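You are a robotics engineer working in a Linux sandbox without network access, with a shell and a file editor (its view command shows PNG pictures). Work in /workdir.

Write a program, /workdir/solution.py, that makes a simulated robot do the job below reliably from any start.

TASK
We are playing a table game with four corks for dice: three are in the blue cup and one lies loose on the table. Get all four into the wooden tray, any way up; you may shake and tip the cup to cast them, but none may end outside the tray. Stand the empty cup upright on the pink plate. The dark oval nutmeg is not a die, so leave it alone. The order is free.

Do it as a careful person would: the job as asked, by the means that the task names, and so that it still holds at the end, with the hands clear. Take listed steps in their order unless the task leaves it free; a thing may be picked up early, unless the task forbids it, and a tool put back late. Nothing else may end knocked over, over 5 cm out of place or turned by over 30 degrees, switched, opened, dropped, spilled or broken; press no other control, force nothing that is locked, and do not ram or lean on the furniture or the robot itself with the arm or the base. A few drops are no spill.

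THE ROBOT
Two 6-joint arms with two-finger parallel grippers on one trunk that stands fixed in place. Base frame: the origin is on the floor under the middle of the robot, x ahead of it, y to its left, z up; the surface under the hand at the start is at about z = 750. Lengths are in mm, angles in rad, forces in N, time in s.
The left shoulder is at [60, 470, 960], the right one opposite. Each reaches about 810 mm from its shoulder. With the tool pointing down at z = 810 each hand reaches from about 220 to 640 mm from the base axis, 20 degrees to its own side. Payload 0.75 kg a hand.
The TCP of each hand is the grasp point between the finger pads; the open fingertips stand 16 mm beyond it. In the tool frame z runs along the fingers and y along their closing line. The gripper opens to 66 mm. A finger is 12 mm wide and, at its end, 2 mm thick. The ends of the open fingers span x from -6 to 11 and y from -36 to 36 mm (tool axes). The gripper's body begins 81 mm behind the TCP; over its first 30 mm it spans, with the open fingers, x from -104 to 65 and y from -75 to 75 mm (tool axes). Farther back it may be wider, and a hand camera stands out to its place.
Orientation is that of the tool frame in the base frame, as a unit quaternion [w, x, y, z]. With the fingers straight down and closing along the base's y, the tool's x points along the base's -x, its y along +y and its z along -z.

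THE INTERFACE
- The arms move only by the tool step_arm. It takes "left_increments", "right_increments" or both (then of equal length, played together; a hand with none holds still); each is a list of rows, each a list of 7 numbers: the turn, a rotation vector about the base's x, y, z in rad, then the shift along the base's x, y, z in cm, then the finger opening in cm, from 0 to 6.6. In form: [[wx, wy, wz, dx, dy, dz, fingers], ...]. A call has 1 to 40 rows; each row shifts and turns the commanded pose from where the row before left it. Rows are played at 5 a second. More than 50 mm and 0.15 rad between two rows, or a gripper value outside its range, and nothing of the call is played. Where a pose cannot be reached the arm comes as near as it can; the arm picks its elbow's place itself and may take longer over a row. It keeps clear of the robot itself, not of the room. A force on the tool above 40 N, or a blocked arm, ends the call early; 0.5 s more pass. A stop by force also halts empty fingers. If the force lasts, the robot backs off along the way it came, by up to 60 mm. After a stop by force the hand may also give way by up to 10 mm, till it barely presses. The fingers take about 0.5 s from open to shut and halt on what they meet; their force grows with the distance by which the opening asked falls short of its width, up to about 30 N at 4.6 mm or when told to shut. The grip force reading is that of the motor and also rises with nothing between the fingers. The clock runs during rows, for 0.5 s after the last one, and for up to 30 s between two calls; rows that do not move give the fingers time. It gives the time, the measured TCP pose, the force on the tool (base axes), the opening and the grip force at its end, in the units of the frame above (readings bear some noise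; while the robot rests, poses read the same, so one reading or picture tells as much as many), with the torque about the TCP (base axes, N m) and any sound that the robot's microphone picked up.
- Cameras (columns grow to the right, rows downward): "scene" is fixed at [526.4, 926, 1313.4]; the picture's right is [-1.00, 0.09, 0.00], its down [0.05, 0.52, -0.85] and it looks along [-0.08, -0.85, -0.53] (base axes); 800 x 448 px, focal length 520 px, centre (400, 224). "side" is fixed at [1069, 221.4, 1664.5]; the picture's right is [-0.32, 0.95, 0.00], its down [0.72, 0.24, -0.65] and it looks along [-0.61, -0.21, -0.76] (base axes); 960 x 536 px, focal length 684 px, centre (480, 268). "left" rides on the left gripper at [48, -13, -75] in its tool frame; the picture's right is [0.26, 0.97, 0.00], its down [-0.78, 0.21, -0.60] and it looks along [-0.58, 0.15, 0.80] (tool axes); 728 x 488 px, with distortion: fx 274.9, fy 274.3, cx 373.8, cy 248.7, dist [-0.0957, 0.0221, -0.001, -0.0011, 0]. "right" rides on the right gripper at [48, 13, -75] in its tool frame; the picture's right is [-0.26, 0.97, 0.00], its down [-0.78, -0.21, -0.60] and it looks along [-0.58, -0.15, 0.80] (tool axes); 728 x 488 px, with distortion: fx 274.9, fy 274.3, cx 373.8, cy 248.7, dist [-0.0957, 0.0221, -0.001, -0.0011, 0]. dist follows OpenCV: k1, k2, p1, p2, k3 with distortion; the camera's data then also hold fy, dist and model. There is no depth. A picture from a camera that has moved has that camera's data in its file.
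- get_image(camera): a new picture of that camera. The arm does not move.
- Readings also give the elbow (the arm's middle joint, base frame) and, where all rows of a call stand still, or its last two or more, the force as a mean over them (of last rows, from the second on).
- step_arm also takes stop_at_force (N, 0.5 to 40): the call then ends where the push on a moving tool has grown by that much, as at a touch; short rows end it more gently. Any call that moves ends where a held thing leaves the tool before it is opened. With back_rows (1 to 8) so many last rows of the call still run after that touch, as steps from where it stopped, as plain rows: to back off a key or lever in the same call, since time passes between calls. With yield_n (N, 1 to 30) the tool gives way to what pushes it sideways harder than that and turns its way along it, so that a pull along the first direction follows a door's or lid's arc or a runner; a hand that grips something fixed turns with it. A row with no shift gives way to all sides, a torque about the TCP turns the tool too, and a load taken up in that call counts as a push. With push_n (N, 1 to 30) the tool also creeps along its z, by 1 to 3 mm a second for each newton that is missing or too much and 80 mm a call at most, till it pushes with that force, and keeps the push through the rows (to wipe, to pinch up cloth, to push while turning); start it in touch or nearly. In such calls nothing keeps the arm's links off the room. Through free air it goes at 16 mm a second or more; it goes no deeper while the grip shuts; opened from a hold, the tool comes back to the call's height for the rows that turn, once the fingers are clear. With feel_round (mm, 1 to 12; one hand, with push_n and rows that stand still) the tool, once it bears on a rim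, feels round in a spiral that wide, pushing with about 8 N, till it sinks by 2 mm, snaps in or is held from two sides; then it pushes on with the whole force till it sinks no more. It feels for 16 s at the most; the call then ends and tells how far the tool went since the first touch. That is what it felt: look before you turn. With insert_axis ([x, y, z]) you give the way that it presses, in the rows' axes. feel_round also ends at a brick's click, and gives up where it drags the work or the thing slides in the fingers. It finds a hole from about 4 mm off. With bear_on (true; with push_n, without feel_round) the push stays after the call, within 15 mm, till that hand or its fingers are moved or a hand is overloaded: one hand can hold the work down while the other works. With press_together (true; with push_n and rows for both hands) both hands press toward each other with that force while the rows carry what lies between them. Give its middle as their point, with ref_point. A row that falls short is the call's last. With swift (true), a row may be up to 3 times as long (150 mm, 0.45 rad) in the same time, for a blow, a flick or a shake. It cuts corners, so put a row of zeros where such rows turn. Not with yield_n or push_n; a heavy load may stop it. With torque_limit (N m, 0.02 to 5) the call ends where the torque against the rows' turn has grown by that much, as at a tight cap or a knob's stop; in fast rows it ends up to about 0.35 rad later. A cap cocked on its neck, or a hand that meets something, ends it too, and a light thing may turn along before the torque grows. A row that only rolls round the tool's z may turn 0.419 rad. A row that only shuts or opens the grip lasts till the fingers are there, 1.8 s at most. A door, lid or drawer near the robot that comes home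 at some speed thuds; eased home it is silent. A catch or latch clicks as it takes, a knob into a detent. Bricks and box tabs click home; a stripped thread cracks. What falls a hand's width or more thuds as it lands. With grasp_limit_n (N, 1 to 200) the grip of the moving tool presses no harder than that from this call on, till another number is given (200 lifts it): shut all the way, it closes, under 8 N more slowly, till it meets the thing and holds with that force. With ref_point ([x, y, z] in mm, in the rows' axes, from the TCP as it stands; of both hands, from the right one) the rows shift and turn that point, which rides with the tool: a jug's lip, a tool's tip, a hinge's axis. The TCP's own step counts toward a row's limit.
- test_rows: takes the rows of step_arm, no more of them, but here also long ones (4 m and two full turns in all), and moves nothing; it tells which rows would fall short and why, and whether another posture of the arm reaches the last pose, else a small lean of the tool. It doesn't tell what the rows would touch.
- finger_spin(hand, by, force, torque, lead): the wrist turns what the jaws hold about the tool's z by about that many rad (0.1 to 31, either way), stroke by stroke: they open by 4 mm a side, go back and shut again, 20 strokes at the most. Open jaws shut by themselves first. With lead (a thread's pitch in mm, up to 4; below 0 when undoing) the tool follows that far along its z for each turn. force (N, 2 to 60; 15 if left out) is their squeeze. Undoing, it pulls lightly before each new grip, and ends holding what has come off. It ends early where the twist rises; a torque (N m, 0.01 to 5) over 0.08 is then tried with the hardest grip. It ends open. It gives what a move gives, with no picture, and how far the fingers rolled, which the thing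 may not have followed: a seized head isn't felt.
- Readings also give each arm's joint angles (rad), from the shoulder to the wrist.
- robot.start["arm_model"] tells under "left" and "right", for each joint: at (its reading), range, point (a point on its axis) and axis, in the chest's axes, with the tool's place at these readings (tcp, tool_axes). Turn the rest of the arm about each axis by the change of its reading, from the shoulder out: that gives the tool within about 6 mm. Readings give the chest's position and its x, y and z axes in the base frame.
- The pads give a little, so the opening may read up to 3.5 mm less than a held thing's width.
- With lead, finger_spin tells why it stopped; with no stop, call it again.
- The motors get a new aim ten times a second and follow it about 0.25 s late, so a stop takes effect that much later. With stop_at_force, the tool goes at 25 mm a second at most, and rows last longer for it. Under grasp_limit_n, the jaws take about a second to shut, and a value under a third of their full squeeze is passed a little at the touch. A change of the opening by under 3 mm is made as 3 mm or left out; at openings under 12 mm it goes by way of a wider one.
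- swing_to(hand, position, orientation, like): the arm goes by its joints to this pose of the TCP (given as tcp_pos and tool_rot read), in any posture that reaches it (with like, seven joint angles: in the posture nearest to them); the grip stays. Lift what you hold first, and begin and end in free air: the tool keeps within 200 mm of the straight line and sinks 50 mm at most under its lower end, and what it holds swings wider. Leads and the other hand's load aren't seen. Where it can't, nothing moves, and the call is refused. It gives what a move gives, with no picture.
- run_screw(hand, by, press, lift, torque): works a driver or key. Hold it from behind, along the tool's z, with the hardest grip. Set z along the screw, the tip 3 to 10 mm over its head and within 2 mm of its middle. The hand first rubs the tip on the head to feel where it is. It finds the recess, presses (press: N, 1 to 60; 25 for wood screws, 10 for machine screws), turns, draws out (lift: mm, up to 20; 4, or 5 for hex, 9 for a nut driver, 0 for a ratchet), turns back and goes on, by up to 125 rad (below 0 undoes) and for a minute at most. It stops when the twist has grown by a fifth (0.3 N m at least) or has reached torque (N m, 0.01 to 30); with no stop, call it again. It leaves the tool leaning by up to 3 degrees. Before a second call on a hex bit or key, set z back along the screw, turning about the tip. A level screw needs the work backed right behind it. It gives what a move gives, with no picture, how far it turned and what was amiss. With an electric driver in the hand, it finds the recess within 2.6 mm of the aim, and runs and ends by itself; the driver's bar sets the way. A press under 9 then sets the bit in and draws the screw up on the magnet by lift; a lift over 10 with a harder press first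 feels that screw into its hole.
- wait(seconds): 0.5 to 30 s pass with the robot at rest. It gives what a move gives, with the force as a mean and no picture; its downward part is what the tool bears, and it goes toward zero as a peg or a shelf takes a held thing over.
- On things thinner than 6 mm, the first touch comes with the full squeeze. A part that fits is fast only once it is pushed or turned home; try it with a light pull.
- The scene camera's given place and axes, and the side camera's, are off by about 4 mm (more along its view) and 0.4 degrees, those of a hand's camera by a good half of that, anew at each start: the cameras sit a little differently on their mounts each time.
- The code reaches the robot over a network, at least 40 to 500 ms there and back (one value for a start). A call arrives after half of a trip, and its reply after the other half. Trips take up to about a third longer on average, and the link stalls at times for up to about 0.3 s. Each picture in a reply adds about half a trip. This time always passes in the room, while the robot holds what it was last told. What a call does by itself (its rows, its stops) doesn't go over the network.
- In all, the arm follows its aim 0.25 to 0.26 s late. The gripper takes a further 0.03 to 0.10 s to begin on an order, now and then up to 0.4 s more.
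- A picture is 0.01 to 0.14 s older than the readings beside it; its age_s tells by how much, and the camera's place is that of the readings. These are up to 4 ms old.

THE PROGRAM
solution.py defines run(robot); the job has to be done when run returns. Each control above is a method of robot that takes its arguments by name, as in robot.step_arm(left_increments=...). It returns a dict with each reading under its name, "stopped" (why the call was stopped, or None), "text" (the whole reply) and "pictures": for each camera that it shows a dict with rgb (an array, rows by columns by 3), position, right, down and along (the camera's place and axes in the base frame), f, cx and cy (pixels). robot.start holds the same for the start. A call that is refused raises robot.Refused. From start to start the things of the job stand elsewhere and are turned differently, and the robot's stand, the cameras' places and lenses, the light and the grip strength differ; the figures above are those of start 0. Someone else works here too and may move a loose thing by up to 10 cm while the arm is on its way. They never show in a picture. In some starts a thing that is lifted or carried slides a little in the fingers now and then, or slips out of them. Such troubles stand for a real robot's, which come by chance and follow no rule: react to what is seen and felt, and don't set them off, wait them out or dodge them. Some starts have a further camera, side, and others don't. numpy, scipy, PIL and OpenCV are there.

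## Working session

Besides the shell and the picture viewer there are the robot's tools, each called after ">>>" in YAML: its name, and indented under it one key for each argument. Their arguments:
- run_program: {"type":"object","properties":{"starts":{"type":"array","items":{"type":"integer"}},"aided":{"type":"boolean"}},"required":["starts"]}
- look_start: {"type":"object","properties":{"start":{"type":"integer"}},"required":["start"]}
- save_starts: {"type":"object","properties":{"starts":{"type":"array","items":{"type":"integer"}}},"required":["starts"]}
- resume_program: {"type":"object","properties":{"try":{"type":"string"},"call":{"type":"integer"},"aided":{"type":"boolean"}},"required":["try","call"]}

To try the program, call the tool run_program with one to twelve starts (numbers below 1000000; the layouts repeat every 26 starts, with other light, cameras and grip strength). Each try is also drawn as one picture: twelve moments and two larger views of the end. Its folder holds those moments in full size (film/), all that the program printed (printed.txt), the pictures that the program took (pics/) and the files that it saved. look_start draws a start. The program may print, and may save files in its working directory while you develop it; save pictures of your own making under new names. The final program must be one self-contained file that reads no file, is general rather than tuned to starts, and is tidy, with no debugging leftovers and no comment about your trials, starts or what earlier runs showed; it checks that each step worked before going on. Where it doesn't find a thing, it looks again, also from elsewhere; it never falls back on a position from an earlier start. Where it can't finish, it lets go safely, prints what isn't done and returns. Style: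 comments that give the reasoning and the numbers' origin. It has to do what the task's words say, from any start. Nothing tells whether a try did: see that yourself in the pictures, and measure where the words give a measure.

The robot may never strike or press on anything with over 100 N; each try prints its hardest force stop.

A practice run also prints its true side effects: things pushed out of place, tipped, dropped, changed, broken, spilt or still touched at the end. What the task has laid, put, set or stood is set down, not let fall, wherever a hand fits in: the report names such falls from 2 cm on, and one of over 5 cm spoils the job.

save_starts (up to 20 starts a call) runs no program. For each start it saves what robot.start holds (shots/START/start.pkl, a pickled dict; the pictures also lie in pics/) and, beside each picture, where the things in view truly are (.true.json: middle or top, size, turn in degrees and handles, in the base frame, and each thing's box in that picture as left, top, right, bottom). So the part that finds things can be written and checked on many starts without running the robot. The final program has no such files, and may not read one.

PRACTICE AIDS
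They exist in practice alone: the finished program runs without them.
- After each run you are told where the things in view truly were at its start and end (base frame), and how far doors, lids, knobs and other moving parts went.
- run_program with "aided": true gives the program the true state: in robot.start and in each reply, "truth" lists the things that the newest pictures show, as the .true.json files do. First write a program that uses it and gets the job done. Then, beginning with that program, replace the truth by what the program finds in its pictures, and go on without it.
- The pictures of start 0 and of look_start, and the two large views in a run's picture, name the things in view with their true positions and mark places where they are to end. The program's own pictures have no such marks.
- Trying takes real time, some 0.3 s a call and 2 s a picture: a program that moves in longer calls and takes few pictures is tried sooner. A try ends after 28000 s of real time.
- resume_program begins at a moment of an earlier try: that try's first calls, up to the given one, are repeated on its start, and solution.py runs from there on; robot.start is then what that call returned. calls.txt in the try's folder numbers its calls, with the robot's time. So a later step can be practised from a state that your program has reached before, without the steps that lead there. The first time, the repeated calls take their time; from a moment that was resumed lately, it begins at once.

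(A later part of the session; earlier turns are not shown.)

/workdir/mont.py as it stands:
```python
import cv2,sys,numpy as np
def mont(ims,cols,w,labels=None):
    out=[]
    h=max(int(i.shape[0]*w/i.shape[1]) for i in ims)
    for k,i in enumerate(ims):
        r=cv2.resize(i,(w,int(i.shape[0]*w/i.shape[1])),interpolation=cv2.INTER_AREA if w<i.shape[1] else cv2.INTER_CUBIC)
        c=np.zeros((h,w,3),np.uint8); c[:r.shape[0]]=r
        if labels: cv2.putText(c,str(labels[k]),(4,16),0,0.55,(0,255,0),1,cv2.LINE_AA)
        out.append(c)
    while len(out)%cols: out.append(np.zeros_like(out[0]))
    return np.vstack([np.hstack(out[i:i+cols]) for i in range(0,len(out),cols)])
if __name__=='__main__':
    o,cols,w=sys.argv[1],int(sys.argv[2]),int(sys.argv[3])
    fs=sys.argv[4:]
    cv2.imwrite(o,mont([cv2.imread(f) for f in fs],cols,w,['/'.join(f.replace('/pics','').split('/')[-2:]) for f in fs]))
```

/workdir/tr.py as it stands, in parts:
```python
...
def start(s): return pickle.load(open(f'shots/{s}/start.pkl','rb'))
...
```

```bash
cd /workdir && ls runs/003_start0 runs/003_start0/pics | tr '\n' ' '; cut -c1-420 runs/003_start0/printed.txt | grep -v '^left_\|^right_\|^chest'; head -5 runs/003_start0/calls.txt | cut -c1-200
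```

```text
runs/003_start0: calls.txt film film.png pics printed.txt snap_left01_left_.pkl snap_left02_left_.pkl snap_left03_left_.pkl snap_left04_left_.pkl snap_left05_left_.pkl snap_left06_left_.pkl snap_left07_left_.pkl snap_left08_scene_.pkl snap_left09_side_.pkl snap_left10_left_.pkl snap_left11_left_.pkl snap_left12_scene_.pkl snap_left13_side_.pkl solution.py  runs/003_start0/pics: 000_left.json 000_left.png 000_right.json 000_right.png 000_scene.json 000_scene.png 000_side.json 000_side.png 004_left.json 004_left.png 006_left.json 006_left.png 008_left.json 008_left.png 011_left.json 011_left.png 030_left.json 030_left.png 032_left.json 032_left.png 035_left.json 035_left.png 036_scene.json 036_scene.png 037_side.json 037_side.png 039_left.json 039_left.png 041_left.json 041_left.png 043_scene.json 043_scene.png 044_side.json 044_side.png park t 3.0 cmd [ 300. -380. 1080.] err [ 3.1 -0.3  4.1] rot [ 0.8  0.7 -0.2] F [10.6, 4.5, 5.4] gap 66.1 0.1 q [0.34, -0.323, 0.0, 1.826, 0.017, 1.646, -0.005] None []
t: 3.0
right joints allow a turn about the tool's z of: [2.967, -2.967]
dict_keys(['stopped', 'text', 't', 'left_tcp_pos', 'left_tool_rot', 'left_contact_force', 'left_ft_torque', 'left_finger_gap', 'left_finger_force', 'left_joint angles', 'left_elbow', 'right_tcp_pos', 'right_tool_rot', 'right_contact_force', 'right_ft_torque', 'right_finger_gap', 'right_finger_force', 'right_joint angles', 'right_elbow', "right joints allow a turn about the tool's z of", 'chest position', 'chest axes'
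hi t 5.9 cmd [ 318.1    1.2 1016.7] err [-1.8  5.5 -1.7] rot [0.1 0.8 0.2] F [-8.4, 15.7, -4.2] gap 66.1 0.1 q [1.061, 0.274, 0.0, 1.436, 0.014, 0.942, -0.005] None []
taken dict_keys(['stopped', 'text', 'taken', 'truth', 'pictures'])
120 t 8.5 cmd [304.3  26.4 879.3] err [-1.2  1.4  5.9] rot [-0.6  0.3 -0.2] F [-0.1, -2.2, 7.2] gap 66.1 0.1 q [1.063, 0.34, 0.0, 1.806, 0.03, 0.49, -0.03] None []
70 t 10.4 cmd [315.8   5.4 835.4] err [-4.4  7.3  0.6] rot [ 0.2  0.8 -0.2] F [-7.1, 12.5, 4.6] gap 66.1 0.1 q [1.063, 0.483, 0.0, 1.754, 0.033, 0.414, -0.031] None []
40 t 12.4 cmd [322.8  -7.2 809.1] err [-4.8  6.9  0.3] rot [ 0.1  0.9 -0.1] F [-7.9, 12.3, 3.9] gap 66.1 0.0 q [1.065, 0.576, 0.0, 1.696, 0.035, 0.379, -0.031] None []
still t 14.0 cmd [322.8  -7.2 809.1] err [-4.3  6.1  0.3] rot [ 0.1  0.8 -0.1] F [-7.6, 10.7, 4.2] gap 66.1 0.0 q [1.065, 0.578, 0.0, 1.695, 0.035, 0.379, -0.031] None []
still t 15.1 cmd [322.8  -7.2 809.1] err [-4.1  5.8  0.5] rot [-0.   0.8 -0.1] F [-6.7, 11.5, 3.8] gap 66.1 0.1 q [1.065, 0.578, 0.0, 1.693, 0.035, 0.379, -0.031] None []
[2, 0, 0] t 16.3 cmd [324.8  -7.2 809.1] err [-4.4  5.5  0.4] rot [-0.1  0.7 -0.1] F [-8.1, 13.2, 3.3] gap 66.1 0.1 q [1.061, 0.579, 0.0, 1.691, 0.04, 0.379, -0.042] None []
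[2, 0, 0] t 17.4 cmd [326.8  -7.2 809.1] err [-3.4  5.4  0.8] rot [-0.2  0.6 -0.2] F [-9.5, 13.7, 3.4] gap 66.1 0.1 q [1.056, 0.583, 0.0, 1.684, 0.047, 0.379, -0.052] None []
[2, 0, 0] t 18.5 cmd [328.8  -7.2 809.1] err [-3.5  5.1  0.2] rot [-0.2  0.6 -0.2] F [-9.7, 12.8, 3.1] gap 66.1 0.2 q [1.052, 0.586, 0.0, 1.677, 0.051, 0.38, -0.059] None []
[-2, 0, 0] t 19.6 cmd [326.8  -7.2 809.1] err [-1.2  4.9  0.3] rot [-0.3  0.6 -0.2] F [-3.4, 7.9, 4.4] gap 66.1 0.1 q [1.051, 0.588, 0.0, 1.677, 0.051, 0.38, -0.059] None []
[-2, 0, 0] t 20.7 cmd [324.8  -7.2 809.1] err [0.  4.3 0.5] rot [-0.2  0.6 -0. ] F [0.9, -0.3, 4.5] gap 66.1 0.1 q [1.054, 0.588, 0.0, 1.677, 0.047, 0.38, -0.052] None []
[-2, 0, 0] t 21.8 cmd [322.8  -7.2 809.1] err [-0.1  3.8 -0.4] rot [-0.2  0.6 -0.1] F [4.7, -5.8, 2.9] gap 66.1 0.0 q [1.058, 0.588, 0.0, 1.679, 0.042, 0.379, -0.044] None []
[0, 0, 2] t 23.1 cmd [322.8  -7.2 811.1] err [-0.7  3.7 -2.6] rot [-0.   0.7 -0.1] F [4.4, -6.8, 0.7] gap 66.1 0.1 q [1.061, 0.588, 0.0, 1.679, 0.038, 0.379, -0.038] None []
[0, 0, 2] t 24.2 cmd [322.8  -7.2 813.1] err [-1.5  4.6 -5.3] rot [ 0.1  0.8 -0.1] F [2.9, -3.9, -1.0] gap 66.1 0.1 q [1.061, 0.588, 0.0, 1.681, 0.038, 0.382, -0.038] None []
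[0, 0, 2] t 25.3 cmd [322.8  -7.2 815.1] err [-2.2  5.6 -7.9] rot [ 0.4  1.  -0.1] F [1.2, -0.6, -2.9] gap 66.1 0.0 q [1.061, 0.588, 0.0, 1.681, 0.037, 0.389, -0.038] None []
[0, 0, 2] t 26.4 cmd [322.8  -7.2 817.1] err [ -2.5   5.8 -10. ] rot [ 0.6  1.  -0. ] F [2.1, -3.3, -4.8] gap 66.1 0.0 q [1.061, 0.588, 0.0, 1.681, 0.037, 0.391, -0.037] None []
[0, 0, 2] t 27.5 cmd [322.8  -7.2 819.1] err [ -2.9   6.5 -12.5] rot [ 0.8  1.2 -0.1] F [2.2, -3.2, -5.4] gap 66.1 0.1 q [1.061, 0.588, 0.0, 1.681, 0.035, 0.396, -0.035] None []
hi t 29.6 cmd [318.1   1.2 966.7] err [ -2.    3.8 -21.9] rot [ 1.7  1.7 -0.1] F [0.1, -0.4, -9.0] gap 66.1 0.1 q [1.063, 0.349, 0.0, 1.552, 0.019, 0.782, -0.016] None []
140 t 31.6 cmd [276.4 162.6 880.6] err [ 18.5 -63.8  28.1] rot [10.1  8.1 -6.4] F [7.9, -13.2, -4.9] gap 66.1 0.1 q [1.063, 0.072, 0.0, 2.244, -1.121, 0.136, 1.225] None []
90 t 33.9 cmd [306.2 132.8 853.6] err [ 14.4 -61.3  36.7] rot [ 9.3  7.3 -6.8] F [-7.5, 9.3, 6.4] gap 66.1 0.0 q [1.031, 0.211, 0.0, 2.138, -1.527, 0.098, 1.606] None []
50 t 35.8 cmd [330. 109. 832.] err [ 13.7 -61.   35.6] rot [ 9.3  7.5 -6.7] F [-7.4, 8.5, 6.5] gap 66.1 0.0 q [1.012, 0.344, 0.0, 2.023, -1.721, 0.086, 1.787] None []
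 t 39.2 cmd [330. 109. 832.] err [ 15.  -63.3  36.7] rot [ 8.9  7.  -7. ] F [-5.2, 5.9, 5.5] gap 30.1 0.2 q [1.011, 0.347, 0.0, 2.018, -1.85, 0.086, 1.913] None []
 t 41.5 cmd [330. 109. 832.] err [ 14.9 -63.3  36.3] rot [ 8.9  7.2 -7. ] F [-2.6, 4.7, 4.1] gap 0.0 24.1 q [1.011, 0.349, 0.0, 2.018, -1.838, 0.08, 1.902] None []
{'stopped': None, 'text': 'left hand would fall short: row 2 (row 2: joint 2 at its end (1 is at the shoulder); short by 330.0 mm and 0.0 rad; no clear posture reaches the last pose from here)', 'left hand would fall short': 'row 2 (row 2: joint 2 at its end (1 is at the shoulder); short by 330.0 mm and 0.0 rad; no clear posture reaches the last pose from here)', 'truth': [{'name': 'cork', 'centre': [332.0, -24.0, 76
{'stopped': None, 'text': 't: 45.6\nleft_tcp_pos: [345.4, 45.3, 868.1]\nleft_tool_rot: [0.352, 0.406, 0.827, -0.168]\nleft_contact_force: [-2.9, 3.9, 3.6]\nleft_mean force: [-2.42, 4.34, 3.76]\nleft_ft_torque: [-0.02, 0.11, -0.03]\nleft_finger_gap: 0.0\nleft_finger_force: 23.7\nleft_joint angles: [1.011, 0.349, 0.0, 2.016, -1.847, 0.082, 1.909]\nleft_elbow: [144.0, 335.9, 1221.0]\nright_tcp_pos: [300.5, -382.6, 1084.
1 3.0 s step_arm
2 5.9 s step_arm
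3 6.3 s get_image
4 8.5 s step_arm
5 8.9 s get_image
```

```bash
cd /workdir && python3 -c "
import pickle
for n in ('05','06'):
    a,b=pickle.load(open(f'runs/003_start0/snap_left{n}_left_.pkl','rb'));print([l for l in b['text'].split('\n') if not l.startswith(('right_','chest'))])
"; python3 mont.py v/a.jpg 3 600 runs/003_start0/pics/0{04,06,08,11,30,35,39,41}_left.png runs/003_start0/pics/044_side.png
```

```text
['t: 31.6', 'left_tcp_pos: [294.9, 98.8, 908.7]', 'left_tool_rot: [0.343, 0.404, 0.833, -0.159]', 'left_contact_force: [7.9, -13.2, -4.9]', 'left_ft_torque: [0.24, -0.09, 0.27]', 'left_finger_gap: 66.1', 'left_finger_force: 0.1', 'left_joint angles: [1.063, 0.072, 0.0, 2.244, -1.121, 0.136, 1.225]', 'left_elbow: [98.9, 399.9, 1255.0]', "left hand out of reach, approached as far as the arm can: row 5 (row 5: the arm can't take that pose from this posture; short by 6.0 mm and 0.017 rad)", "left joints allow a turn about the tool's z of: [4.363, -1.92]"]
['t: 33.9', 'left_tcp_pos: [320.6, 71.5, 890.3]', 'left_tool_rot: [0.35, 0.406, 0.828, -0.164]', 'left_contact_force: [-7.5, 9.3, 6.4]', 'left_ft_torque: [0.1, -0.14, 0.3]', 'left_finger_gap: 66.1', 'left_finger_force: 0.0', 'left_joint angles: [1.031, 0.211, 0.0, 2.138, -1.527, 0.098, 1.606]', 'left_elbow: [121.9, 366.0, 1240.9]', "left joints allow a turn about the tool's z of: [4.887, -1.396]"]
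```

View /workdir/v/a.jpg

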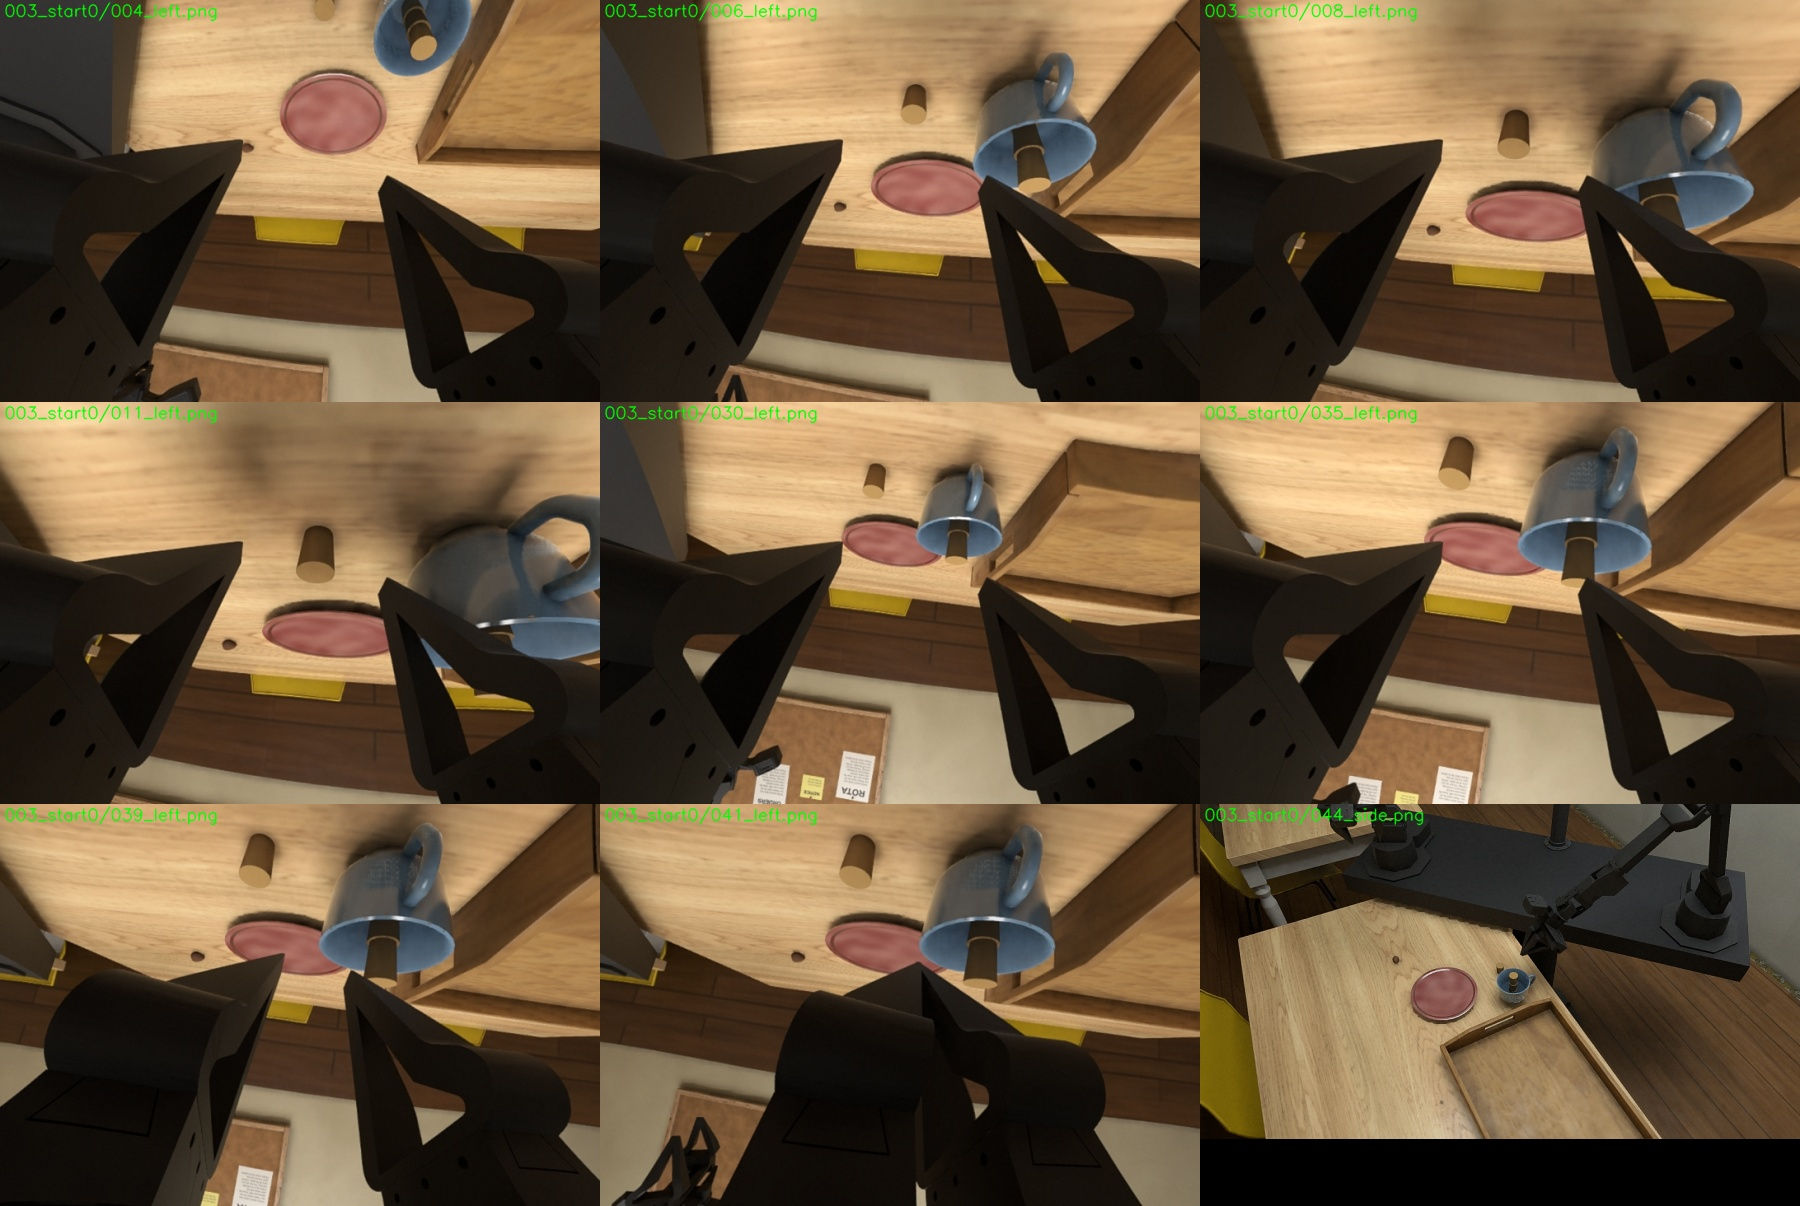

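```bash
cd /workdir && cat > kin.py <<'E'
import numpy as np, pickle, cv2
from scipy.spatial.transform import Rotation as Rot
np.set_printoptions(precision=1,suppress=True,linewidth=170)
J=[0,1,3,4,5,6]
def turn(v): return cv2.Rodrigues(np.asarray(v,float))[0]
def rv(R): return Rot.from_matrix(R).as_rotvec()
def tool_rot(yaw,tilt,roll=0): return turn([0,0,yaw])@turn([0,np.pi-tilt,0])@turn([0,0,roll])
class Kin:
    def __init__(s,start,hand):
        m=start['arm_model'][hand];c=np.array(start['chest position'])
        s.at=np.array(m['at'])[J];s.pt=np.array(m['point'])[J]+c;s.ax=np.array(m['axis'])[J];s.ax/=np.linalg.norm(s.ax,axis=1)[:,None]
        s.rng=np.array(m['range'])[J];s.p0=np.array(m['tcp'])+c;s.R0=Rot.from_matrix(np.array(m['tool_axes']).T).as_matrix();s.sh=s.pt[1]
    def fk(s,q,jac=False):
        R=np.eye(3);t=np.zeros(3);A=[];P=[]
        for a,p,d in zip(s.ax,s.pt,q-s.at):
            A.append(R@a);P.append(R@p+t);T=turn(a*d);t=t+R@(p-T@p);R=R@T
        p=R@s.p0+t;R=R@s.R0
        if jac: A=np.array(A);return p,R,np.vstack([np.cross(A,p-np.array(P)).T,A.T*200])
        return p,R
    def ik(s,p,R,q):
        q=np.array(q,float)
        for i in range(60):
            a,B,Jm=s.fk(q,True);e=np.r_[p-a,200*rv(R@B.T)]
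            if np.linalg.norm(e)<.02:break
            d=np.linalg.solve(Jm.T@Jm+np.eye(6)*(25+e@e),Jm.T@e);q+=d
        return q,np.linalg.norm(e)
if __name__=='__main__':
    import glob
    st=pickle.load(open('shots/0/start.pkl','rb'));K=Kin(st,'left')
    for f in sorted(glob.glob('runs/003_start0/snap*left_.pkl')):
        a,b=pickle.load(open(f,'rb'));p,R=K.fk(np.array(b['left_joint angles'])[J]);w,x,y,z=b['left_tool_rot'];Rm=Rot.from_quat([x,y,z,w]).as_matrix()
        c=a['pictures']['left'];C=np.array([c['right'],c['down'],c['along']])
        print(p-b['left_tcp_pos'],np.degrees(rv(R@Rm.T)).round(2),Rm.T@(c['position']-b['left_tcp_pos']),(C@Rm*1000).ravel())
    for s in range(6):
        b=pickle.load(open(f'shots/{s}/start.pkl','rb'));w,x,y,z=b['left_tool_rot'];Rm=Rot.from_quat([x,y,z,w]).as_matrix();c=b['pictures']['left'];C=np.array([c['right'],c['down'],c['along']])
        print(s,Rm.T@(c['position']-b['left_tcp_pos']),(C@Rm*1000).ravel())
E
python3 kin.py
```

```text
[ 0.1 -0.2 -0.1] [0.  0.1 0.1] [ 46.8 -12.5 -73.1] [ 253.5  967.3    0.9 -777.   204.1 -595.4 -576.1  150.3  803.4]
[-0.2 -0.4 -0.1] [-0.   0.1 -0.1] [ 47.8 -12.3 -73.3] [ 256.4  966.6    2.1 -775.3  207.  -596.7 -577.2  151.3  802.5]
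[ 0.1 -0.4  0.5] [-0.1  0.   0.1] [ 46.9 -12.8 -72.9] [ 256.7  966.6    1.9 -773.9  206.7 -598.5 -579.   152.2  801.1]
[-0.2 -0.7  0.1] [-0. -0.  0.] [ 47.3 -12.6 -73.3] [ 254.9  966.9    0.2 -775.7  204.7 -596.9 -577.3  152.   802.3]
[-0.1 -0.7  0. ] [ 0.   0.  -0.1] [ 48.2 -11.9 -74. ] [ 247.8  968.8    1.9 -777.6  200.  -596.1 -577.9  146.2  802.9]
[ 0.7  0.2 -0.1] [-0.   0.   0.1] [ 47.5 -12.1 -73.7] [ 254.2  967.2    2.4 -775.3  205.3 -597.3 -578.1  149.9  802.1]
[ 0.1 -0.1 -0.1] [ 0.1 -0.1 -0. ] [ 47.5 -12.5 -73.5] [ 251.7  967.8    1.7 -776.   202.9 -597.2 -578.3  149.1  802.1]
[ 0.4 -0.3  0.6] [-0.  -0.1  0.1] [ 47.8 -12.6 -73.8] [ 256.6  966.5    0.2 -775.3  205.9 -597.1 -577.2  153.1  802.1]
[-0.7 -0.5 -0.5] [ 0.1  0.1 -0.1] [ 47.7 -12.3 -73.8] [ 255.4  966.8    0.2 -775.9  205.1 -596.7 -577.   152.2  802.5]
0 [ 47.2 -13.  -74.3] [ 255.9  966.7    0.5 -775.9  205.6 -596.2 -576.6  152.1  802.8]
1 [ 47.3 -12.2 -74.6] [ 255.2  966.9    0.  -776.1  204.9 -596.3 -576.6  152.3  802.7]
2 [ 48.1 -12.3 -74.7] [ 256.6  966.4   -2.4 -775.9  204.4 -596.8 -576.4  155.1  802.4]
3 [ 47.8 -12.1 -74.4] [ 257.4  966.3    0.7 -775.6  207.  -596.1 -576.2  152.9  802.8]
4 [ 47.9 -12.2 -74.4] [ 255.   967.    -0.3 -775.1  204.2 -598.  -578.1  152.9  801.5]
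5 [ 47.1 -12.3 -74.5] [ 257.5  966.3    0.7 -776.   207.2 -595.7 -575.8  152.8  803.2]
```

```bash
cd /workdir && sed '/^if __name__/,$d' kin.py > exlib.py && cat >> exlib.py <<'E'
class Arm(Kin):
    def __init__(s,robot,hand):
        Kin.__init__(s,robot.start,hand);s.r=robot;s.h=hand;s.read(robot.start);s.qc=s.q.copy();s.g=6.6 if s.gap>60 else 0;s.n=0
    def radial(s,p): return np.arctan2(p[1]-s.sh[1],p[0]-s.sh[0])
    def read(s,o):
        s.o=o;s.q=np.array(o[s.h+'_joint angles'])[J];s.p,s.R=s.fk(s.q);s.gap=o[s.h+'_finger_gap']
    def log(s,tag):
        o=s.o;extra=[l for l in o['text'].split('\n') if not l.startswith(('left_','right_','chest','t:','left joints','right joints','truth'))]
        print(tag,'t',o['t'],'p',s.p,'q',np.degrees(s.q).round().astype(int),'lag',((s.qc-s.q)*1000).round().astype(int),'F',o[s.h+'_contact_force'],'gap',s.gap,o[s.h+'_finger_force'],o['stopped'] or '',extra or '')
    def swing(s,p,R,seed=None):
        q,e=s.ik(np.array(p,float),R,s.q if seed is None else seed);p,R=s.fk(q);x,y,z,w=Rot.from_matrix(R).as_quat()
        s.read(s.r.swing_to(hand=s.h,position=p.tolist(),orientation=[w,x,y,z],like=np.insert(q,2,0).tolist()));s.qc=q;s.log('swing')
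    def play(s,qs,g=None,tag='',**kw):
        if g is not None:s.g=g
        rows=[];cp,cR=s.fk(s.qc)
        for q in qs:
            p,R=s.fk(q);rows.append([*map(float,rv(R@cR.T)),*map(float,(p-cp)/10),s.g]);cp,cR=p,R;s.qc=np.array(q)
        for i in range(0,len(rows),40):
            s.read(s.r.step_arm(**{s.h+'_increments':rows[i:i+40]},**kw));s.log(tag)
    def goq(s,q,g=None,v=25,w=.12,hold=0,**kw):
        F=[s.fk(s.qc+(q-s.qc)*k/10) for k in range(11)]
        n=int(max(1,np.ceil(10*max(max(np.linalg.norm(a[0]-b[0])/v,np.linalg.norm(rv(a[1]@b[1].T))/w) for a,b in zip(F,F[1:])))))
        s.play([s.qc+(q-s.qc)*k/n for k in list(range(1,n+1))+[n]*hold],g,**kw)
    def snap(s,cam=None,tag=''):
        cam=cam or s.h
        o=s.r.get_image(camera=cam);s.n+=1
        pickle.dump((dict(o),{k:v for k,v in s.o.items() if k!='pictures'}),open(f'snap_{s.h}{s.n:02d}_{cam}_{tag}.pkl','wb'));return o
E
cat exlib.py > solution.py; cat >> solution.py <<'E'
def run(robot):
  for h,P in (('right',[400,-380,1000]),('left',[430,150,980])):
    L=Arm(robot,h)
    L.goq(L.qc,tag='still')
    L.swing(P,tool_rot(L.radial(P),.2))
    L.goq(L.qc,tag='still')
    d=np.array([1,1,1,0,1,1.])
    q0=L.qc.copy()
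    for a in (-.12,-.06,0,.01,.02,.02,0,-.02,-.04,-.06,-.12):
        L.goq(q0+a*d,tag=str(a),v=15)
    L.goq(L.qc,tag='hold10',hold=10)
    if h=='left':
        q=q0.copy();q[4]=-.5
        L.goq(q,tag='cross')
        for a in (-.2,-.1,-.03,0,.03,.1,.2):
            q[4]=a;L.goq(q,tag='cross')
E
```

```text
(no output)
```

>>> run_program:
  starts: [0,3]
  aided: true

```text
start 0: the program ran to its end; ended at 60 s after 38 calls; force stops 0; side effects: none; picture: runs/004_start0/film.png
truly, at the start (base frame, mm): cork middle [332.0, -24.0, 764.0], turned -30.0 degrees; serving tray top [673.0, 198.0, 759.0], turned 46.0 degrees; cork middle [403.0, 35.0, 824.0], turned 45.0 degrees; cork middle [403.0, 35.0, 796.0], turned 45.0 degrees; cork middle [403.0, 35.0, 768.0], turned 45.0 degrees; teacup middle [394.0, 45.0, 783.0], turned 135.0 degrees; side plate middle [459.0, -138.0, 758.0], turned -32.0 degrees; nutmeg middle [391.0, -317.0, 758.0], turned 45.0 degrees; wooden tray middle [673.0, 198.0, 781.0], turned 46.0 degrees
truly, at the end (base frame, mm): cork middle [332.0, -24.0, 764.0], turned -30.0 degrees; serving tray top [673.0, 198.0, 759.0], turned 46.0 degrees; cork middle [403.0, 35.0, 824.0], turned 45.0 degrees; cork middle [403.0, 35.0, 796.0], turned 45.0 degrees; cork middle [403.0, 35.0, 768.0], turned 45.0 degrees; teacup middle [394.0, 45.0, 783.0], turned 135.0 degrees; side plate middle [459.0, -138.0, 758.0], turned -32.0 degrees; nutmeg middle [391.0, -317.0, 758.0], turned 45.0 degrees; wooden tray middle [673.0, 198.0, 781.0], turned 46.0 degrees
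9 81  0 69  0] lag [  1  -2 -15   0  -2  -6] F [-12.0, 11.1, -1.9] gap 66.1 0.1  
-0.12 t 30.1 p [ 497.   173.6 1064.5] q [34 15 74  0 63 -7] lag [ -2 -45 -15  -2  -6   1] F [1.4, -1.3, -6.9] gap 66.1 0.0  
-0.06 t 32.0 p [ 467.2  159.  1034.2] q [37 16 77  0 65 -3] lag [ 0 -2  0  3  5 -3] F [1.8, -0.3, 4.4] gap 66.1 0.0  
0 t 33.9 p [431.8 149.  979.1] q [41 19 80  0 69  0] lag [ 1 -5  4  0  4  1] F [1.6, -0.3, 4.7] gap 66.1 0.1  
0.01 t 35.0 p [424.7 149.3 969.8] q [41 20 81  0 70  0] lag [ 2 -6  4  0 -2  4] F [1.0, 0.0, 3.8] gap 66.1 0.1  
0.02 t 36.1 p [419.8 149.1 962.4] q [42 20 81  0 70  1] lag [ 5 -3  2  0  5  7] F [1.2, -1.1, 3.9] gap 66.1 0.1  
0.02 t 37.2 p [418.5 149.  961.2] q [42 20 82  0 70  1] lag [ 3 -4  0  0  3  5] F [0.5, 0.6, 3.7] gap 66.1 0.0  
0 t 38.6 p [426.6 151.7 964.4] q [41 20 81  0 70  0] lag [ -1 -24 -11  -2  -7   1] F [-6.9, 6.6, -4.1] gap 66.1 0.1  
-0.02 t 40.0 p [440.3 152.1 973.1] q [40 20 80  0 68 -1] lag [ -3 -44  -7   0  -6   0] F [3.0, -2.6, -3.9] gap 66.1 0.1  
-0.04 t 41.3 p [452.2 154.6 988. ] q [39 19 79  0 67 -2] lag [ -4 -47 -11   0  -5  -1] F [2.1, -3.3, -6.6] gap 66.1 0.1  
-0.06 t 42.7 p [ 464.5  158.9 1005.4] q [38 18 78  0 66 -3] lag [ -3 -48 -12   2  -7  -5] F [0.9, -1.3, -7.0] gap 66.1 0.1  
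-0.12 t 44.6 p [ 497.2  175.2 1066.4] q [34 14 74  0 63 -7] lag [  0 -41 -15   0  -8  -1] F [1.5, -3.0, -6.8] gap 66.1 0.1  
hold10 t 47.7 p [ 497.9  174.7 1068.7] q [34 14 74  0 63 -7] lag [  0 -40 -11   0  -6  -1] F [3.4, -3.0, -5.2] gap 66.1 0.1  
cross t 51.1 p [ 544.9   52.2 1239.7] q [ 41  19  80   0 -28   0] lag [  1  -3   6  -7 -17   6] F [2.8, -0.9, 7.4] gap 66.1 0.2  
cross t 52.6 p [ 551.9   43.7 1179.4] q [ 41  19  80   0 -12   0] lag [-1 -7  1 -3  1  1] F [-2.7, 1.0, 2.2] gap 66.1 0.0  
cross t 53.7 p [ 551.2   43.3 1160.4] q [41 19 80 -2 -6  2] lag [ -1  -7   1  31   6 -32] F [1.7, -3.0, 3.6] gap 66.1 0.1  
cross t 54.8 p [ 550.2   44.7 1144.9] q [41 19 81 -2 -2  2] lag [ -1  -7  -1  42   3 -41] F [-1.8, 1.5, 2.4] gap 66.1 0.1  
cross t 55.9 p [ 549.7   45.5 1138.8] q [41 19 81 -2  0  2] lag [ -1  -7  -1  31   2 -31] F [0.0, -0.9, 2.2] gap 66.1 0.1  
cross t 57.2 p [ 549.8   47.2 1133.3] q [41 19 81  0  1  0] lag [ 1 -7 -1  5  4 -4] F [-1.4, 1.1, 2.5] gap 66.1 0.0  
cross t 58.2 p [ 548.8   50.3 1118.4] q [41 19 81 -1  5  1] lag [  3  -9  -3  26   9 -24] F [2.4, -2.5, 4.8] gap 66.1 0.1  
cross t 59.3 p [ 542.2   53.2 1097.4] q [41 19 81  1 11 -1] lag [ 1 -9 -6 -9  6 16] F [-0.8, 0.2, 2.3] gap 66.1 0.1

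start 3: the program ran to its end; ended at 48 s after 38 calls; force stops 0; side effects: none; picture: runs/004_start3/film.png
truly, at the start (base frame, mm): cork middle [303.0, -76.0, 764.0], turned -56.0 degrees; serving tray top [730.0, 250.0, 759.0], turned 57.0 degrees; cork middle [474.0, 35.0, 824.0], turned 45.0 degrees; cork middle [474.0, 35.0, 796.0], turned 45.0 degrees; cork middle [474.0, 35.0, 768.0], turned 45.0 degrees; teacup middle [464.0, 45.0, 783.0], turned 135.0 degrees; side plate middle [467.0, -165.0, 758.0], turned 41.0 degrees; nutmeg middle [462.0, -317.0, 758.0], turned 45.0 degrees
truly, at the end (base frame, mm): cork middle [303.0, -76.0, 764.0], turned -56.0 degrees; serving tray top [730.0, 250.0, 759.0], turned 57.0 degrees; cork middle [474.0, 35.0, 824.0], turned 45.0 degrees; cork middle [474.0, 35.0, 796.0], turned 45.0 degrees; teacup middle [464.0, 45.0, 783.0], turned 135.0 degrees; side plate middle [467.0, -165.0, 758.0], turned 41.0 degrees; nutmeg middle [462.0, -317.0, 758.0], turned 45.0 degrees; wooden tray middle [730.0, 250.0, 781.0], turned 57.0 degrees
 70  0] lag [-3 -4  0  0 -6 -1] F [-0.7, 0.0, 4.6] gap 65.9 0.1  
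-0.12 t 24.9 p [ 496.1  174.9 1064.5] q [34 14 75  0 63 -7] lag [ -2 -39 -23   0  -2   1] F [0.2, -1.5, -7.6] gap 65.9 0.0  
-0.06 t 26.5 p [ 467.4  160.2 1033.6] q [37 16 77  0 65 -3] lag [ 2  0 -4  2  8  0] F [2.8, -0.4, 5.4] gap 65.9 0.2  
0 t 28.0 p [433.7 151.3 979.2] q [41 19 80  0 69  0] lag [ 6 -6  7  2  1  6] F [1.7, -1.0, 5.1] gap 65.9 0.0  
0.01 t 28.8 p [426.7 150.4 970.8] q [41 20 81  0 70  0] lag [ 6 -3  3  0  4  6] F [2.2, -1.3, 5.5] gap 65.9 0.0  
0.02 t 29.6 p [419.2 149.4 962.6] q [42 20 81  0 70  1] lag [ 5 -3  4 -2  0  5] F [1.6, -1.4, 5.0] gap 65.9 0.1  
0.02 t 30.4 p [418.6 149.9 961. ] q [42 20 81  0 70  1] lag [ 5 -5  2 -2 -1  5] F [0.3, 1.1, 3.8] gap 65.9 0.0  
0 t 31.4 p [426.4 152.  962.8] q [41 20 81  0 69  0] lag [ -1 -25 -14  -2  -4  -1] F [-5.0, 3.3, -6.0] gap 65.9 0.2  
-0.02 t 32.4 p [438.8 153.7 970.5] q [40 20 80  0 69 -1] lag [ -2 -45 -12  -2 -10   0] F [0.1, -1.1, -7.4] gap 65.9 0.1  
-0.04 t 33.4 p [452.3 156.7 988.1] q [39 19 79  0 67 -2] lag [ -1 -44 -14   0  -6   1] F [0.5, -1.7, -7.2] gap 65.9 0.0  
-0.06 t 34.4 p [ 463.7  159.3 1008.2] q [38 18 78  0 66 -3] lag [ -3 -41 -13   0  -8  -2] F [-0.5, -0.6, -7.1] gap 65.9 0.1  
-0.12 t 36.0 p [ 497.6  173.9 1065.3] q [34 15 74  0 63 -7] lag [ -2 -46 -10   0  -9  -6] F [1.0, -1.2, -7.9] gap 65.9 0.0  
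hold10 t 38.7 p [ 498.1  173.5 1068.3] q [34 15 74  0 63 -7] lag [ -2 -44  -5   0  -9  -6] F [1.4, -2.0, -6.6] gap 65.9 0.0  
cross t 42.0 p [ 542.9   52.2 1238.4] q [ 41  19  81  -1 -28   0] lag [  1   1  -4   9 -10  -6] F [2.6, -1.2, 7.3] gap 65.9 0.0  
cross t 43.1 p [ 551.2   45.2 1180. ] q [ 41  19  81  -1 -12   1] lag [  1  -2  -5  16   4 -17] F [0.5, 0.8, 3.5] gap 65.9 0.0  
cross t 44.0 p [ 551.    44.7 1159.5] q [41 19 81  0 -6  0] lag [-1 -4 -5 -2  8  2] F [-0.6, 1.0, 3.8] gap 65.9 0.0  
cross t 44.8 p [ 548.9   44.3 1146.4] q [41 19 81  2 -2 -2] lag [ -4  -4  -5 -40  12  41] F [2.7, -1.8, 5.5] gap 65.9 0.1  
cross t 45.7 p [ 548.    44.7 1139.9] q [41 19 81  2 -1 -3] lag [ -4  -4  -5 -40   9  43] F [0.5, -0.9, 3.9] gap 65.9 0.0  
cross t 46.5 p [ 548.4   46.4 1132.3] q [41 19 81  4  1 -4] lag [ -1  -6  -5 -66   7  65] F [-0.6, -0.6, 2.7] gap 65.9 0.0  
cross t 47.3 p [ 547.4   50.5 1117.5] q [41 19 81  1  5 -1] lag [  3  -6  -7 -26   6  23] F [-5.1, 6.4, 0.5] gap 65.9 0.0  
cross t 48.1 p [ 542.3   54.9 1097.3] q [41 19 81 -1 12  1] lag [  1  -6  -7  21  -1 -22] F [-12.2, 9.4, -3.2] gap 65.9 0.1
```

```bash
cd /workdir && head -18 runs/004_start0/printed.txt | sed 's/ gap.*//'
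```

```text
still t 1.0 p [ 268.2 -109.8 1063.6] q [60 12 74  0 95 60] lag [ 0 -2  0  0  0  0] F [-2.9, -5.2, -3.3]
swing t 3.0 p [ 400.5 -378.   990.5] q [ 15  -6 111   0  65   0] lag [ -6 -29   2   2  -3  -6] F [14.0, 3.8, 3.5]
still t 4.1 p [ 400.2 -379.2  990. ] q [ 15  -6 111   0  65   0] lag [ -3 -27  -2   2   0  -4] F [13.2, 4.5, 2.9]
-0.12 t 6.6 p [ 445.5 -414.8 1080.4] q [  8 -13 105   0  59  -6] lag [ -4 -30 -13   2 -10  -9] F [0.0, 0.6, -6.1]
-0.06 t 8.3 p [ 427.6 -397.2 1047.2] q [ 11 -11 107   0  62  -3] lag [ 2  0  1  3  3 -2] F [1.9, -0.4, 4.5]
0 t 10.0 p [ 401.6 -380.6 1001.3] q [ 15  -7 110   0  65   0] lag [ 2 -3  7  2 -3  4] F [1.6, -0.8, 3.7]
0.01 t 11.1 p [ 396.6 -377.6  993.7] q [ 15  -7 111   0  66   0] lag [ 0 -3  5  2  1  2] F [1.7, -0.7, 6.1]
0.02 t 12.2 p [ 391.5 -375.4  986.8] q [ 16  -6 112   0  66   1] lag [ 0 -2  4  2  3  2] F [2.4, -0.1, 5.0]
0.02 t 13.3 p [ 390.7 -375.7  985.8] q [ 16  -6 112   0  66   1] lag [ 0 -2  1  2  3  2] F [2.4, -0.9, 4.4]
0 t 14.6 p [ 396.4 -379.8  989.2] q [ 15  -6 111   0  66   0] lag [ -3 -22  -9   0  -9   1] F [-4.4, -0.2, -6.2]
-0.02 t 15.9 p [ 407.2 -386.1  998.6] q [ 14  -7 110   0  64  -1] lag [  2 -33 -13   0  -4   5] F [-0.2, 0.8, -7.3]
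-0.04 t 17.2 p [ 415.7 -391.2 1013.7] q [ 12  -8 109   0  63  -3] lag [  1 -29 -17   0  -3   4] F [-0.2, 0.4, -6.3]
-0.06 t 18.5 p [ 424.6 -395.1 1029.7] q [ 12  -9 108   0  62  -3] lag [ -5 -29 -16   3  -2  -5] F [0.1, 1.5, -6.9]
-0.12 t 20.3 p [ 445.7 -416.4 1081.6] q [  8 -13 105   0  59  -7] lag [  1 -28 -12   0 -10   3] F [0.7, 0.6, -7.2]
hold10 t 23.4 p [ 446.4 -416.3 1083.2] q [  8 -13 104   0  59  -7] lag [  1 -28  -8   0 -10   5] F [0.8, 0.6, -4.7]
still t 24.4 p [ 360.2  212.4 1051.5] q [41  7 83  0 91 41] lag [-1  0  0  2  0  0] F [0.0, 0.0, 0.0]
swing t 26.1 p [426.5 153.5 973.9] q [41 19 81  0 69  0] lag [  1   0 -18   0  -3  -8] F [-13.4, 11.7, -2.5]
still t 27.2 p [427.3 152.9 974. ] q [41 19 81  0 69  0] lag [  1  -2 -15   0  -2  -6] F [-12.0, 11.1, -1.9]
```

```bash
cd /workdir && cat >> exlib.py <<'E'
    def go(s,p,tilt,roll=0,dyaw=0,settle=0,**kw):
        p=np.array(p,float);seed=s.qc.copy();seed[3]=0;seed[5]=-roll if s.h=='left' else roll
        q,e=s.ik(p,tool_rot(s.radial(p)+dyaw,tilt,roll),seed)
        if e>1: print('IK',e)
        d=q-s.q;ff=np.where(d>0,[.003,-.003,.003,0,.004,0],[-.003,-.04,-.013,0,-.007,0])
        s.goq(q+ff,**kw)
        for i in range(settle):
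            if np.linalg.norm(s.p-p)<2:break
            s.goq(s.qc+(q-s.q)*[1,1,1,0,1,0],tag='  settle')
def things(o,names=('cork','teacup')):
    print('   TRUTH',[(t['name'][:3],[int(v) for v in t['centre']],t['tilt'],t['yaw']) for t in o['truth'] if t['name'] in names])
E
cat exlib.py > solution.py; cat >> solution.py <<'E'
def run(robot):
    T=robot.start['truth'];L=Arm(robot,'left');Rr=Arm(robot,'right')
    get=lambda n:[t for t in T if t['name']==n][0]
    cup=get('teacup');a=np.radians(cup['yaw']);u=np.array([np.cos(a),np.sin(a),0])
    c=np.array(cup['centre'])-13.5*u;c[2]=750
    plate=np.array(get('side plate')['centre']);tray=np.array(get('serving tray')['top'])
    Rr.go([330,-480,1080],0,tag='park')
    hp=c+62*u+[0,0,46];th=1.05
    z=tool_rot(L.radial(hp),th)[:,2]
    L.go(hp-70*z+[0,0,100],th,g=4.0,tag='hi');L.snap()
    L.go(hp-60*z,th,settle=2,tag='pre');L.snap()
    L.go(hp,th,settle=2,v=10,tag='at');L.snap();things(L.snap('side'))
    L.goq(L.qc,g=0,hold=2,tag='close');L.snap();things(L.snap('side'))
    L.go(hp+[0,0,100],th,v=10,tag='lift');L.snap();things(L.snap('side'))
    P=tray.copy();P[2]=900
    L.go(P,th,v=15,tag='over');L.snap();things(L.snap('side'))
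    for r in (1.0,1.6,2.0,2.4,2.9):
        P[2]=895
        L.go(P,th,roll=r,v=15,tag=f'roll{r}');L.snap();things(L.snap('side'));L.snap('scene')
    L.go(P+[0,0,20],th,roll=0,v=15,tag=f'back');L.snap();things(L.snap('side'))
    a=L.radial(plate);P=plate-62*np.array([np.cos(a),np.sin(a),0]);P[2]=910
    L.go(P,th,v=15,tag='overplate');L.snap();things(L.snap('side'))
    for h in (840,820,810,800,790):
        P[2]=h;L.go(P,th,v=8,tag='down');things(L.snap('side'))
    L.snap()
    L.goq(L.qc,g=4,hold=2,tag='open');L.snap();things(L.snap('side'))
    L.go(P-80*L.R[:,2]+[0,0,20],th,v=15,tag='away');L.snap();things(L.snap('side'))
E
```

```text
(no output)
```

>>> run_program:
  starts: [0]
  aided: true

```text
start 0: the program ran to its end; ended at 94 s after 64 calls; force stops 0; side effects: none; picture: runs/005_start0/film.png
truly, at the start (base frame, mm): cork middle [332.0, -24.0, 764.0], turned -30.0 degrees; serving tray top [673.0, 198.0, 759.0], turned 46.0 degrees; cork middle [403.0, 35.0, 824.0], turned 45.0 degrees; cork middle [403.0, 35.0, 796.0], turned 45.0 degrees; cork middle [403.0, 35.0, 768.0], turned 45.0 degrees; teacup middle [394.0, 45.0, 783.0], turned 135.0 degrees; side plate middle [459.0, -138.0, 758.0], turned -32.0 degrees; nutmeg middle [391.0, -317.0, 758.0], turned 45.0 degrees; wooden tray middle [673.0, 198.0, 781.0], turned 46.0 degrees
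truly, at the end (base frame, mm): cork middle [332.0, -24.0, 764.0], turned -30.0 degrees; serving tray top [673.0, 198.0, 759.0], turned 46.0 degrees; cork middle [403.0, 35.0, 824.0], turned 45.0 degrees; cork middle [403.0, 35.0, 796.0], turned 45.0 degrees; cork middle [403.0, 35.0, 768.0], turned 45.0 degrees; teacup middle [394.0, 45.0, 783.0], turned 135.0 degrees; side plate middle [459.0, -138.0, 758.0], turned -32.0 degrees; nutmeg middle [391.0, -317.0, 758.0], turned 45.0 degrees; wooden tray middle [673.0, 198.0, 781.0], turned 46.0 degrees
 783], 0, 135.0)]
overplate t 74.4 p [442.7 -86.7 998.9] q [56 37 59 -1 36  9] lag [  21   16  401   23 -632 -167] F [7.8, -11.2, -3.5] gap 0.0 23.3  
   TRUTH [('cor', [332, -24, 764], 0, -30.0), ('cor', [403, 35, 824], 0, 45.0), ('cor', [403, 35, 796], 0, 45.0), ('cor', [403, 35, 768], 0, 45.0), ('tea', [394, 45, 783], 0, 135.0)]
down t 78.3 p [439.4 -85.2 958.9] q [56 37 68 -1 24 10] lag [  19  152  255   23 -579 -167] F [3.5, -4.1, 5.6] gap 0.0 23.1  
   TRUTH [('cor', [332, -24, 764], 0, -30.0), ('cor', [403, 35, 824], 0, 45.0), ('cor', [403, 35, 796], 0, 45.0), ('cor', [403, 35, 768], 0, 45.0), ('tea', [394, 45, 783], 0, 135.0)]
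down t 80.4 p [440.5 -84.5 939.4] q [56 38 70 -1 21 10] lag [  21  175  217   26 -561 -169] F [2.5, -3.2, 6.6] gap 0.0 23.6  
   TRUTH [('cor', [332, -24, 764], 0, -30.0), ('cor', [403, 35, 824], 0, 45.0), ('cor', [403, 35, 796], 0, 45.0), ('cor', [403, 35, 768], 0, 45.0), ('tea', [394, 45, 783], 0, 135.0)]
down t 82.3 p [440.8 -84.9 930.7] q [56 39 70 -2 20 10] lag [  21  186  201   28 -555 -169] F [1.9, -3.4, 6.3] gap 0.0 23.9  
   TRUTH [('cor', [332, -24, 764], 0, -30.0), ('cor', [403, 35, 824], 0, 45.0), ('cor', [403, 35, 796], 0, 45.0), ('cor', [403, 35, 768], 0, 45.0), ('tea', [394, 45, 783], 0, 135.0)]
down t 84.2 p [441.3 -85.2 919.9] q [56 40 71 -2 18 10] lag [  21  193  186   35 -547 -177] F [3.2, -2.9, 6.1] gap 0.0 23.6  
   TRUTH [('cor', [332, -24, 764], 0, -30.0), ('cor', [403, 35, 824], 0, 45.0), ('cor', [403, 35, 796], 0, 45.0), ('cor', [403, 35, 768], 0, 45.0), ('tea', [394, 45, 783], 0, 135.0)]
down t 86.1 p [440.7 -84.5 910.2] q [56 40 72 -2 17 10] lag [  21  207  162   35 -537 -177] F [2.5, -2.4, 6.7] gap 0.0 23.2  
   TRUTH [('cor', [332, -24, 764], 0, -30.0), ('cor', [403, 35, 824], 0, 45.0), ('cor', [403, 35, 796], 0, 45.0), ('cor', [403, 35, 768], 0, 45.0), ('tea', [394, 45, 783], 0, 135.0)]
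open t 89.0 p [440.5 -84.1 907. ] q [56 41 72 -2 17 10] lag [  21  203  160   37 -535 -177] F [-4.0, 4.9, 5.0] gap 39.9 0.0  
   TRUTH [('cor', [332, -24, 764], 0, -30.0), ('cor', [403, 35, 824], 0, 45.0), ('cor', [403, 35, 796], 0, 45.0), ('cor', [403, 35, 768], 0, 45.0), ('tea', [394, 45, 783], 0, 135.0)]
away t 92.6 p [410.1 -37.5 978.7] q [56 25 85 -2 19 10] lag [  26  131  271   31 -605 -176] F [12.2, -16.4, -2.3] gap 39.9 0.1  
   TRUTH [('cor', [332, -24, 764], 0, -30.0), ('cor', [403, 35, 824], 0, 45.0), ('cor', [403, 35, 796], 0, 45.0), ('cor', [403, 35, 768], 0, 45.0), ('tea', [394, 45, 783], 0, 135.0)]
```

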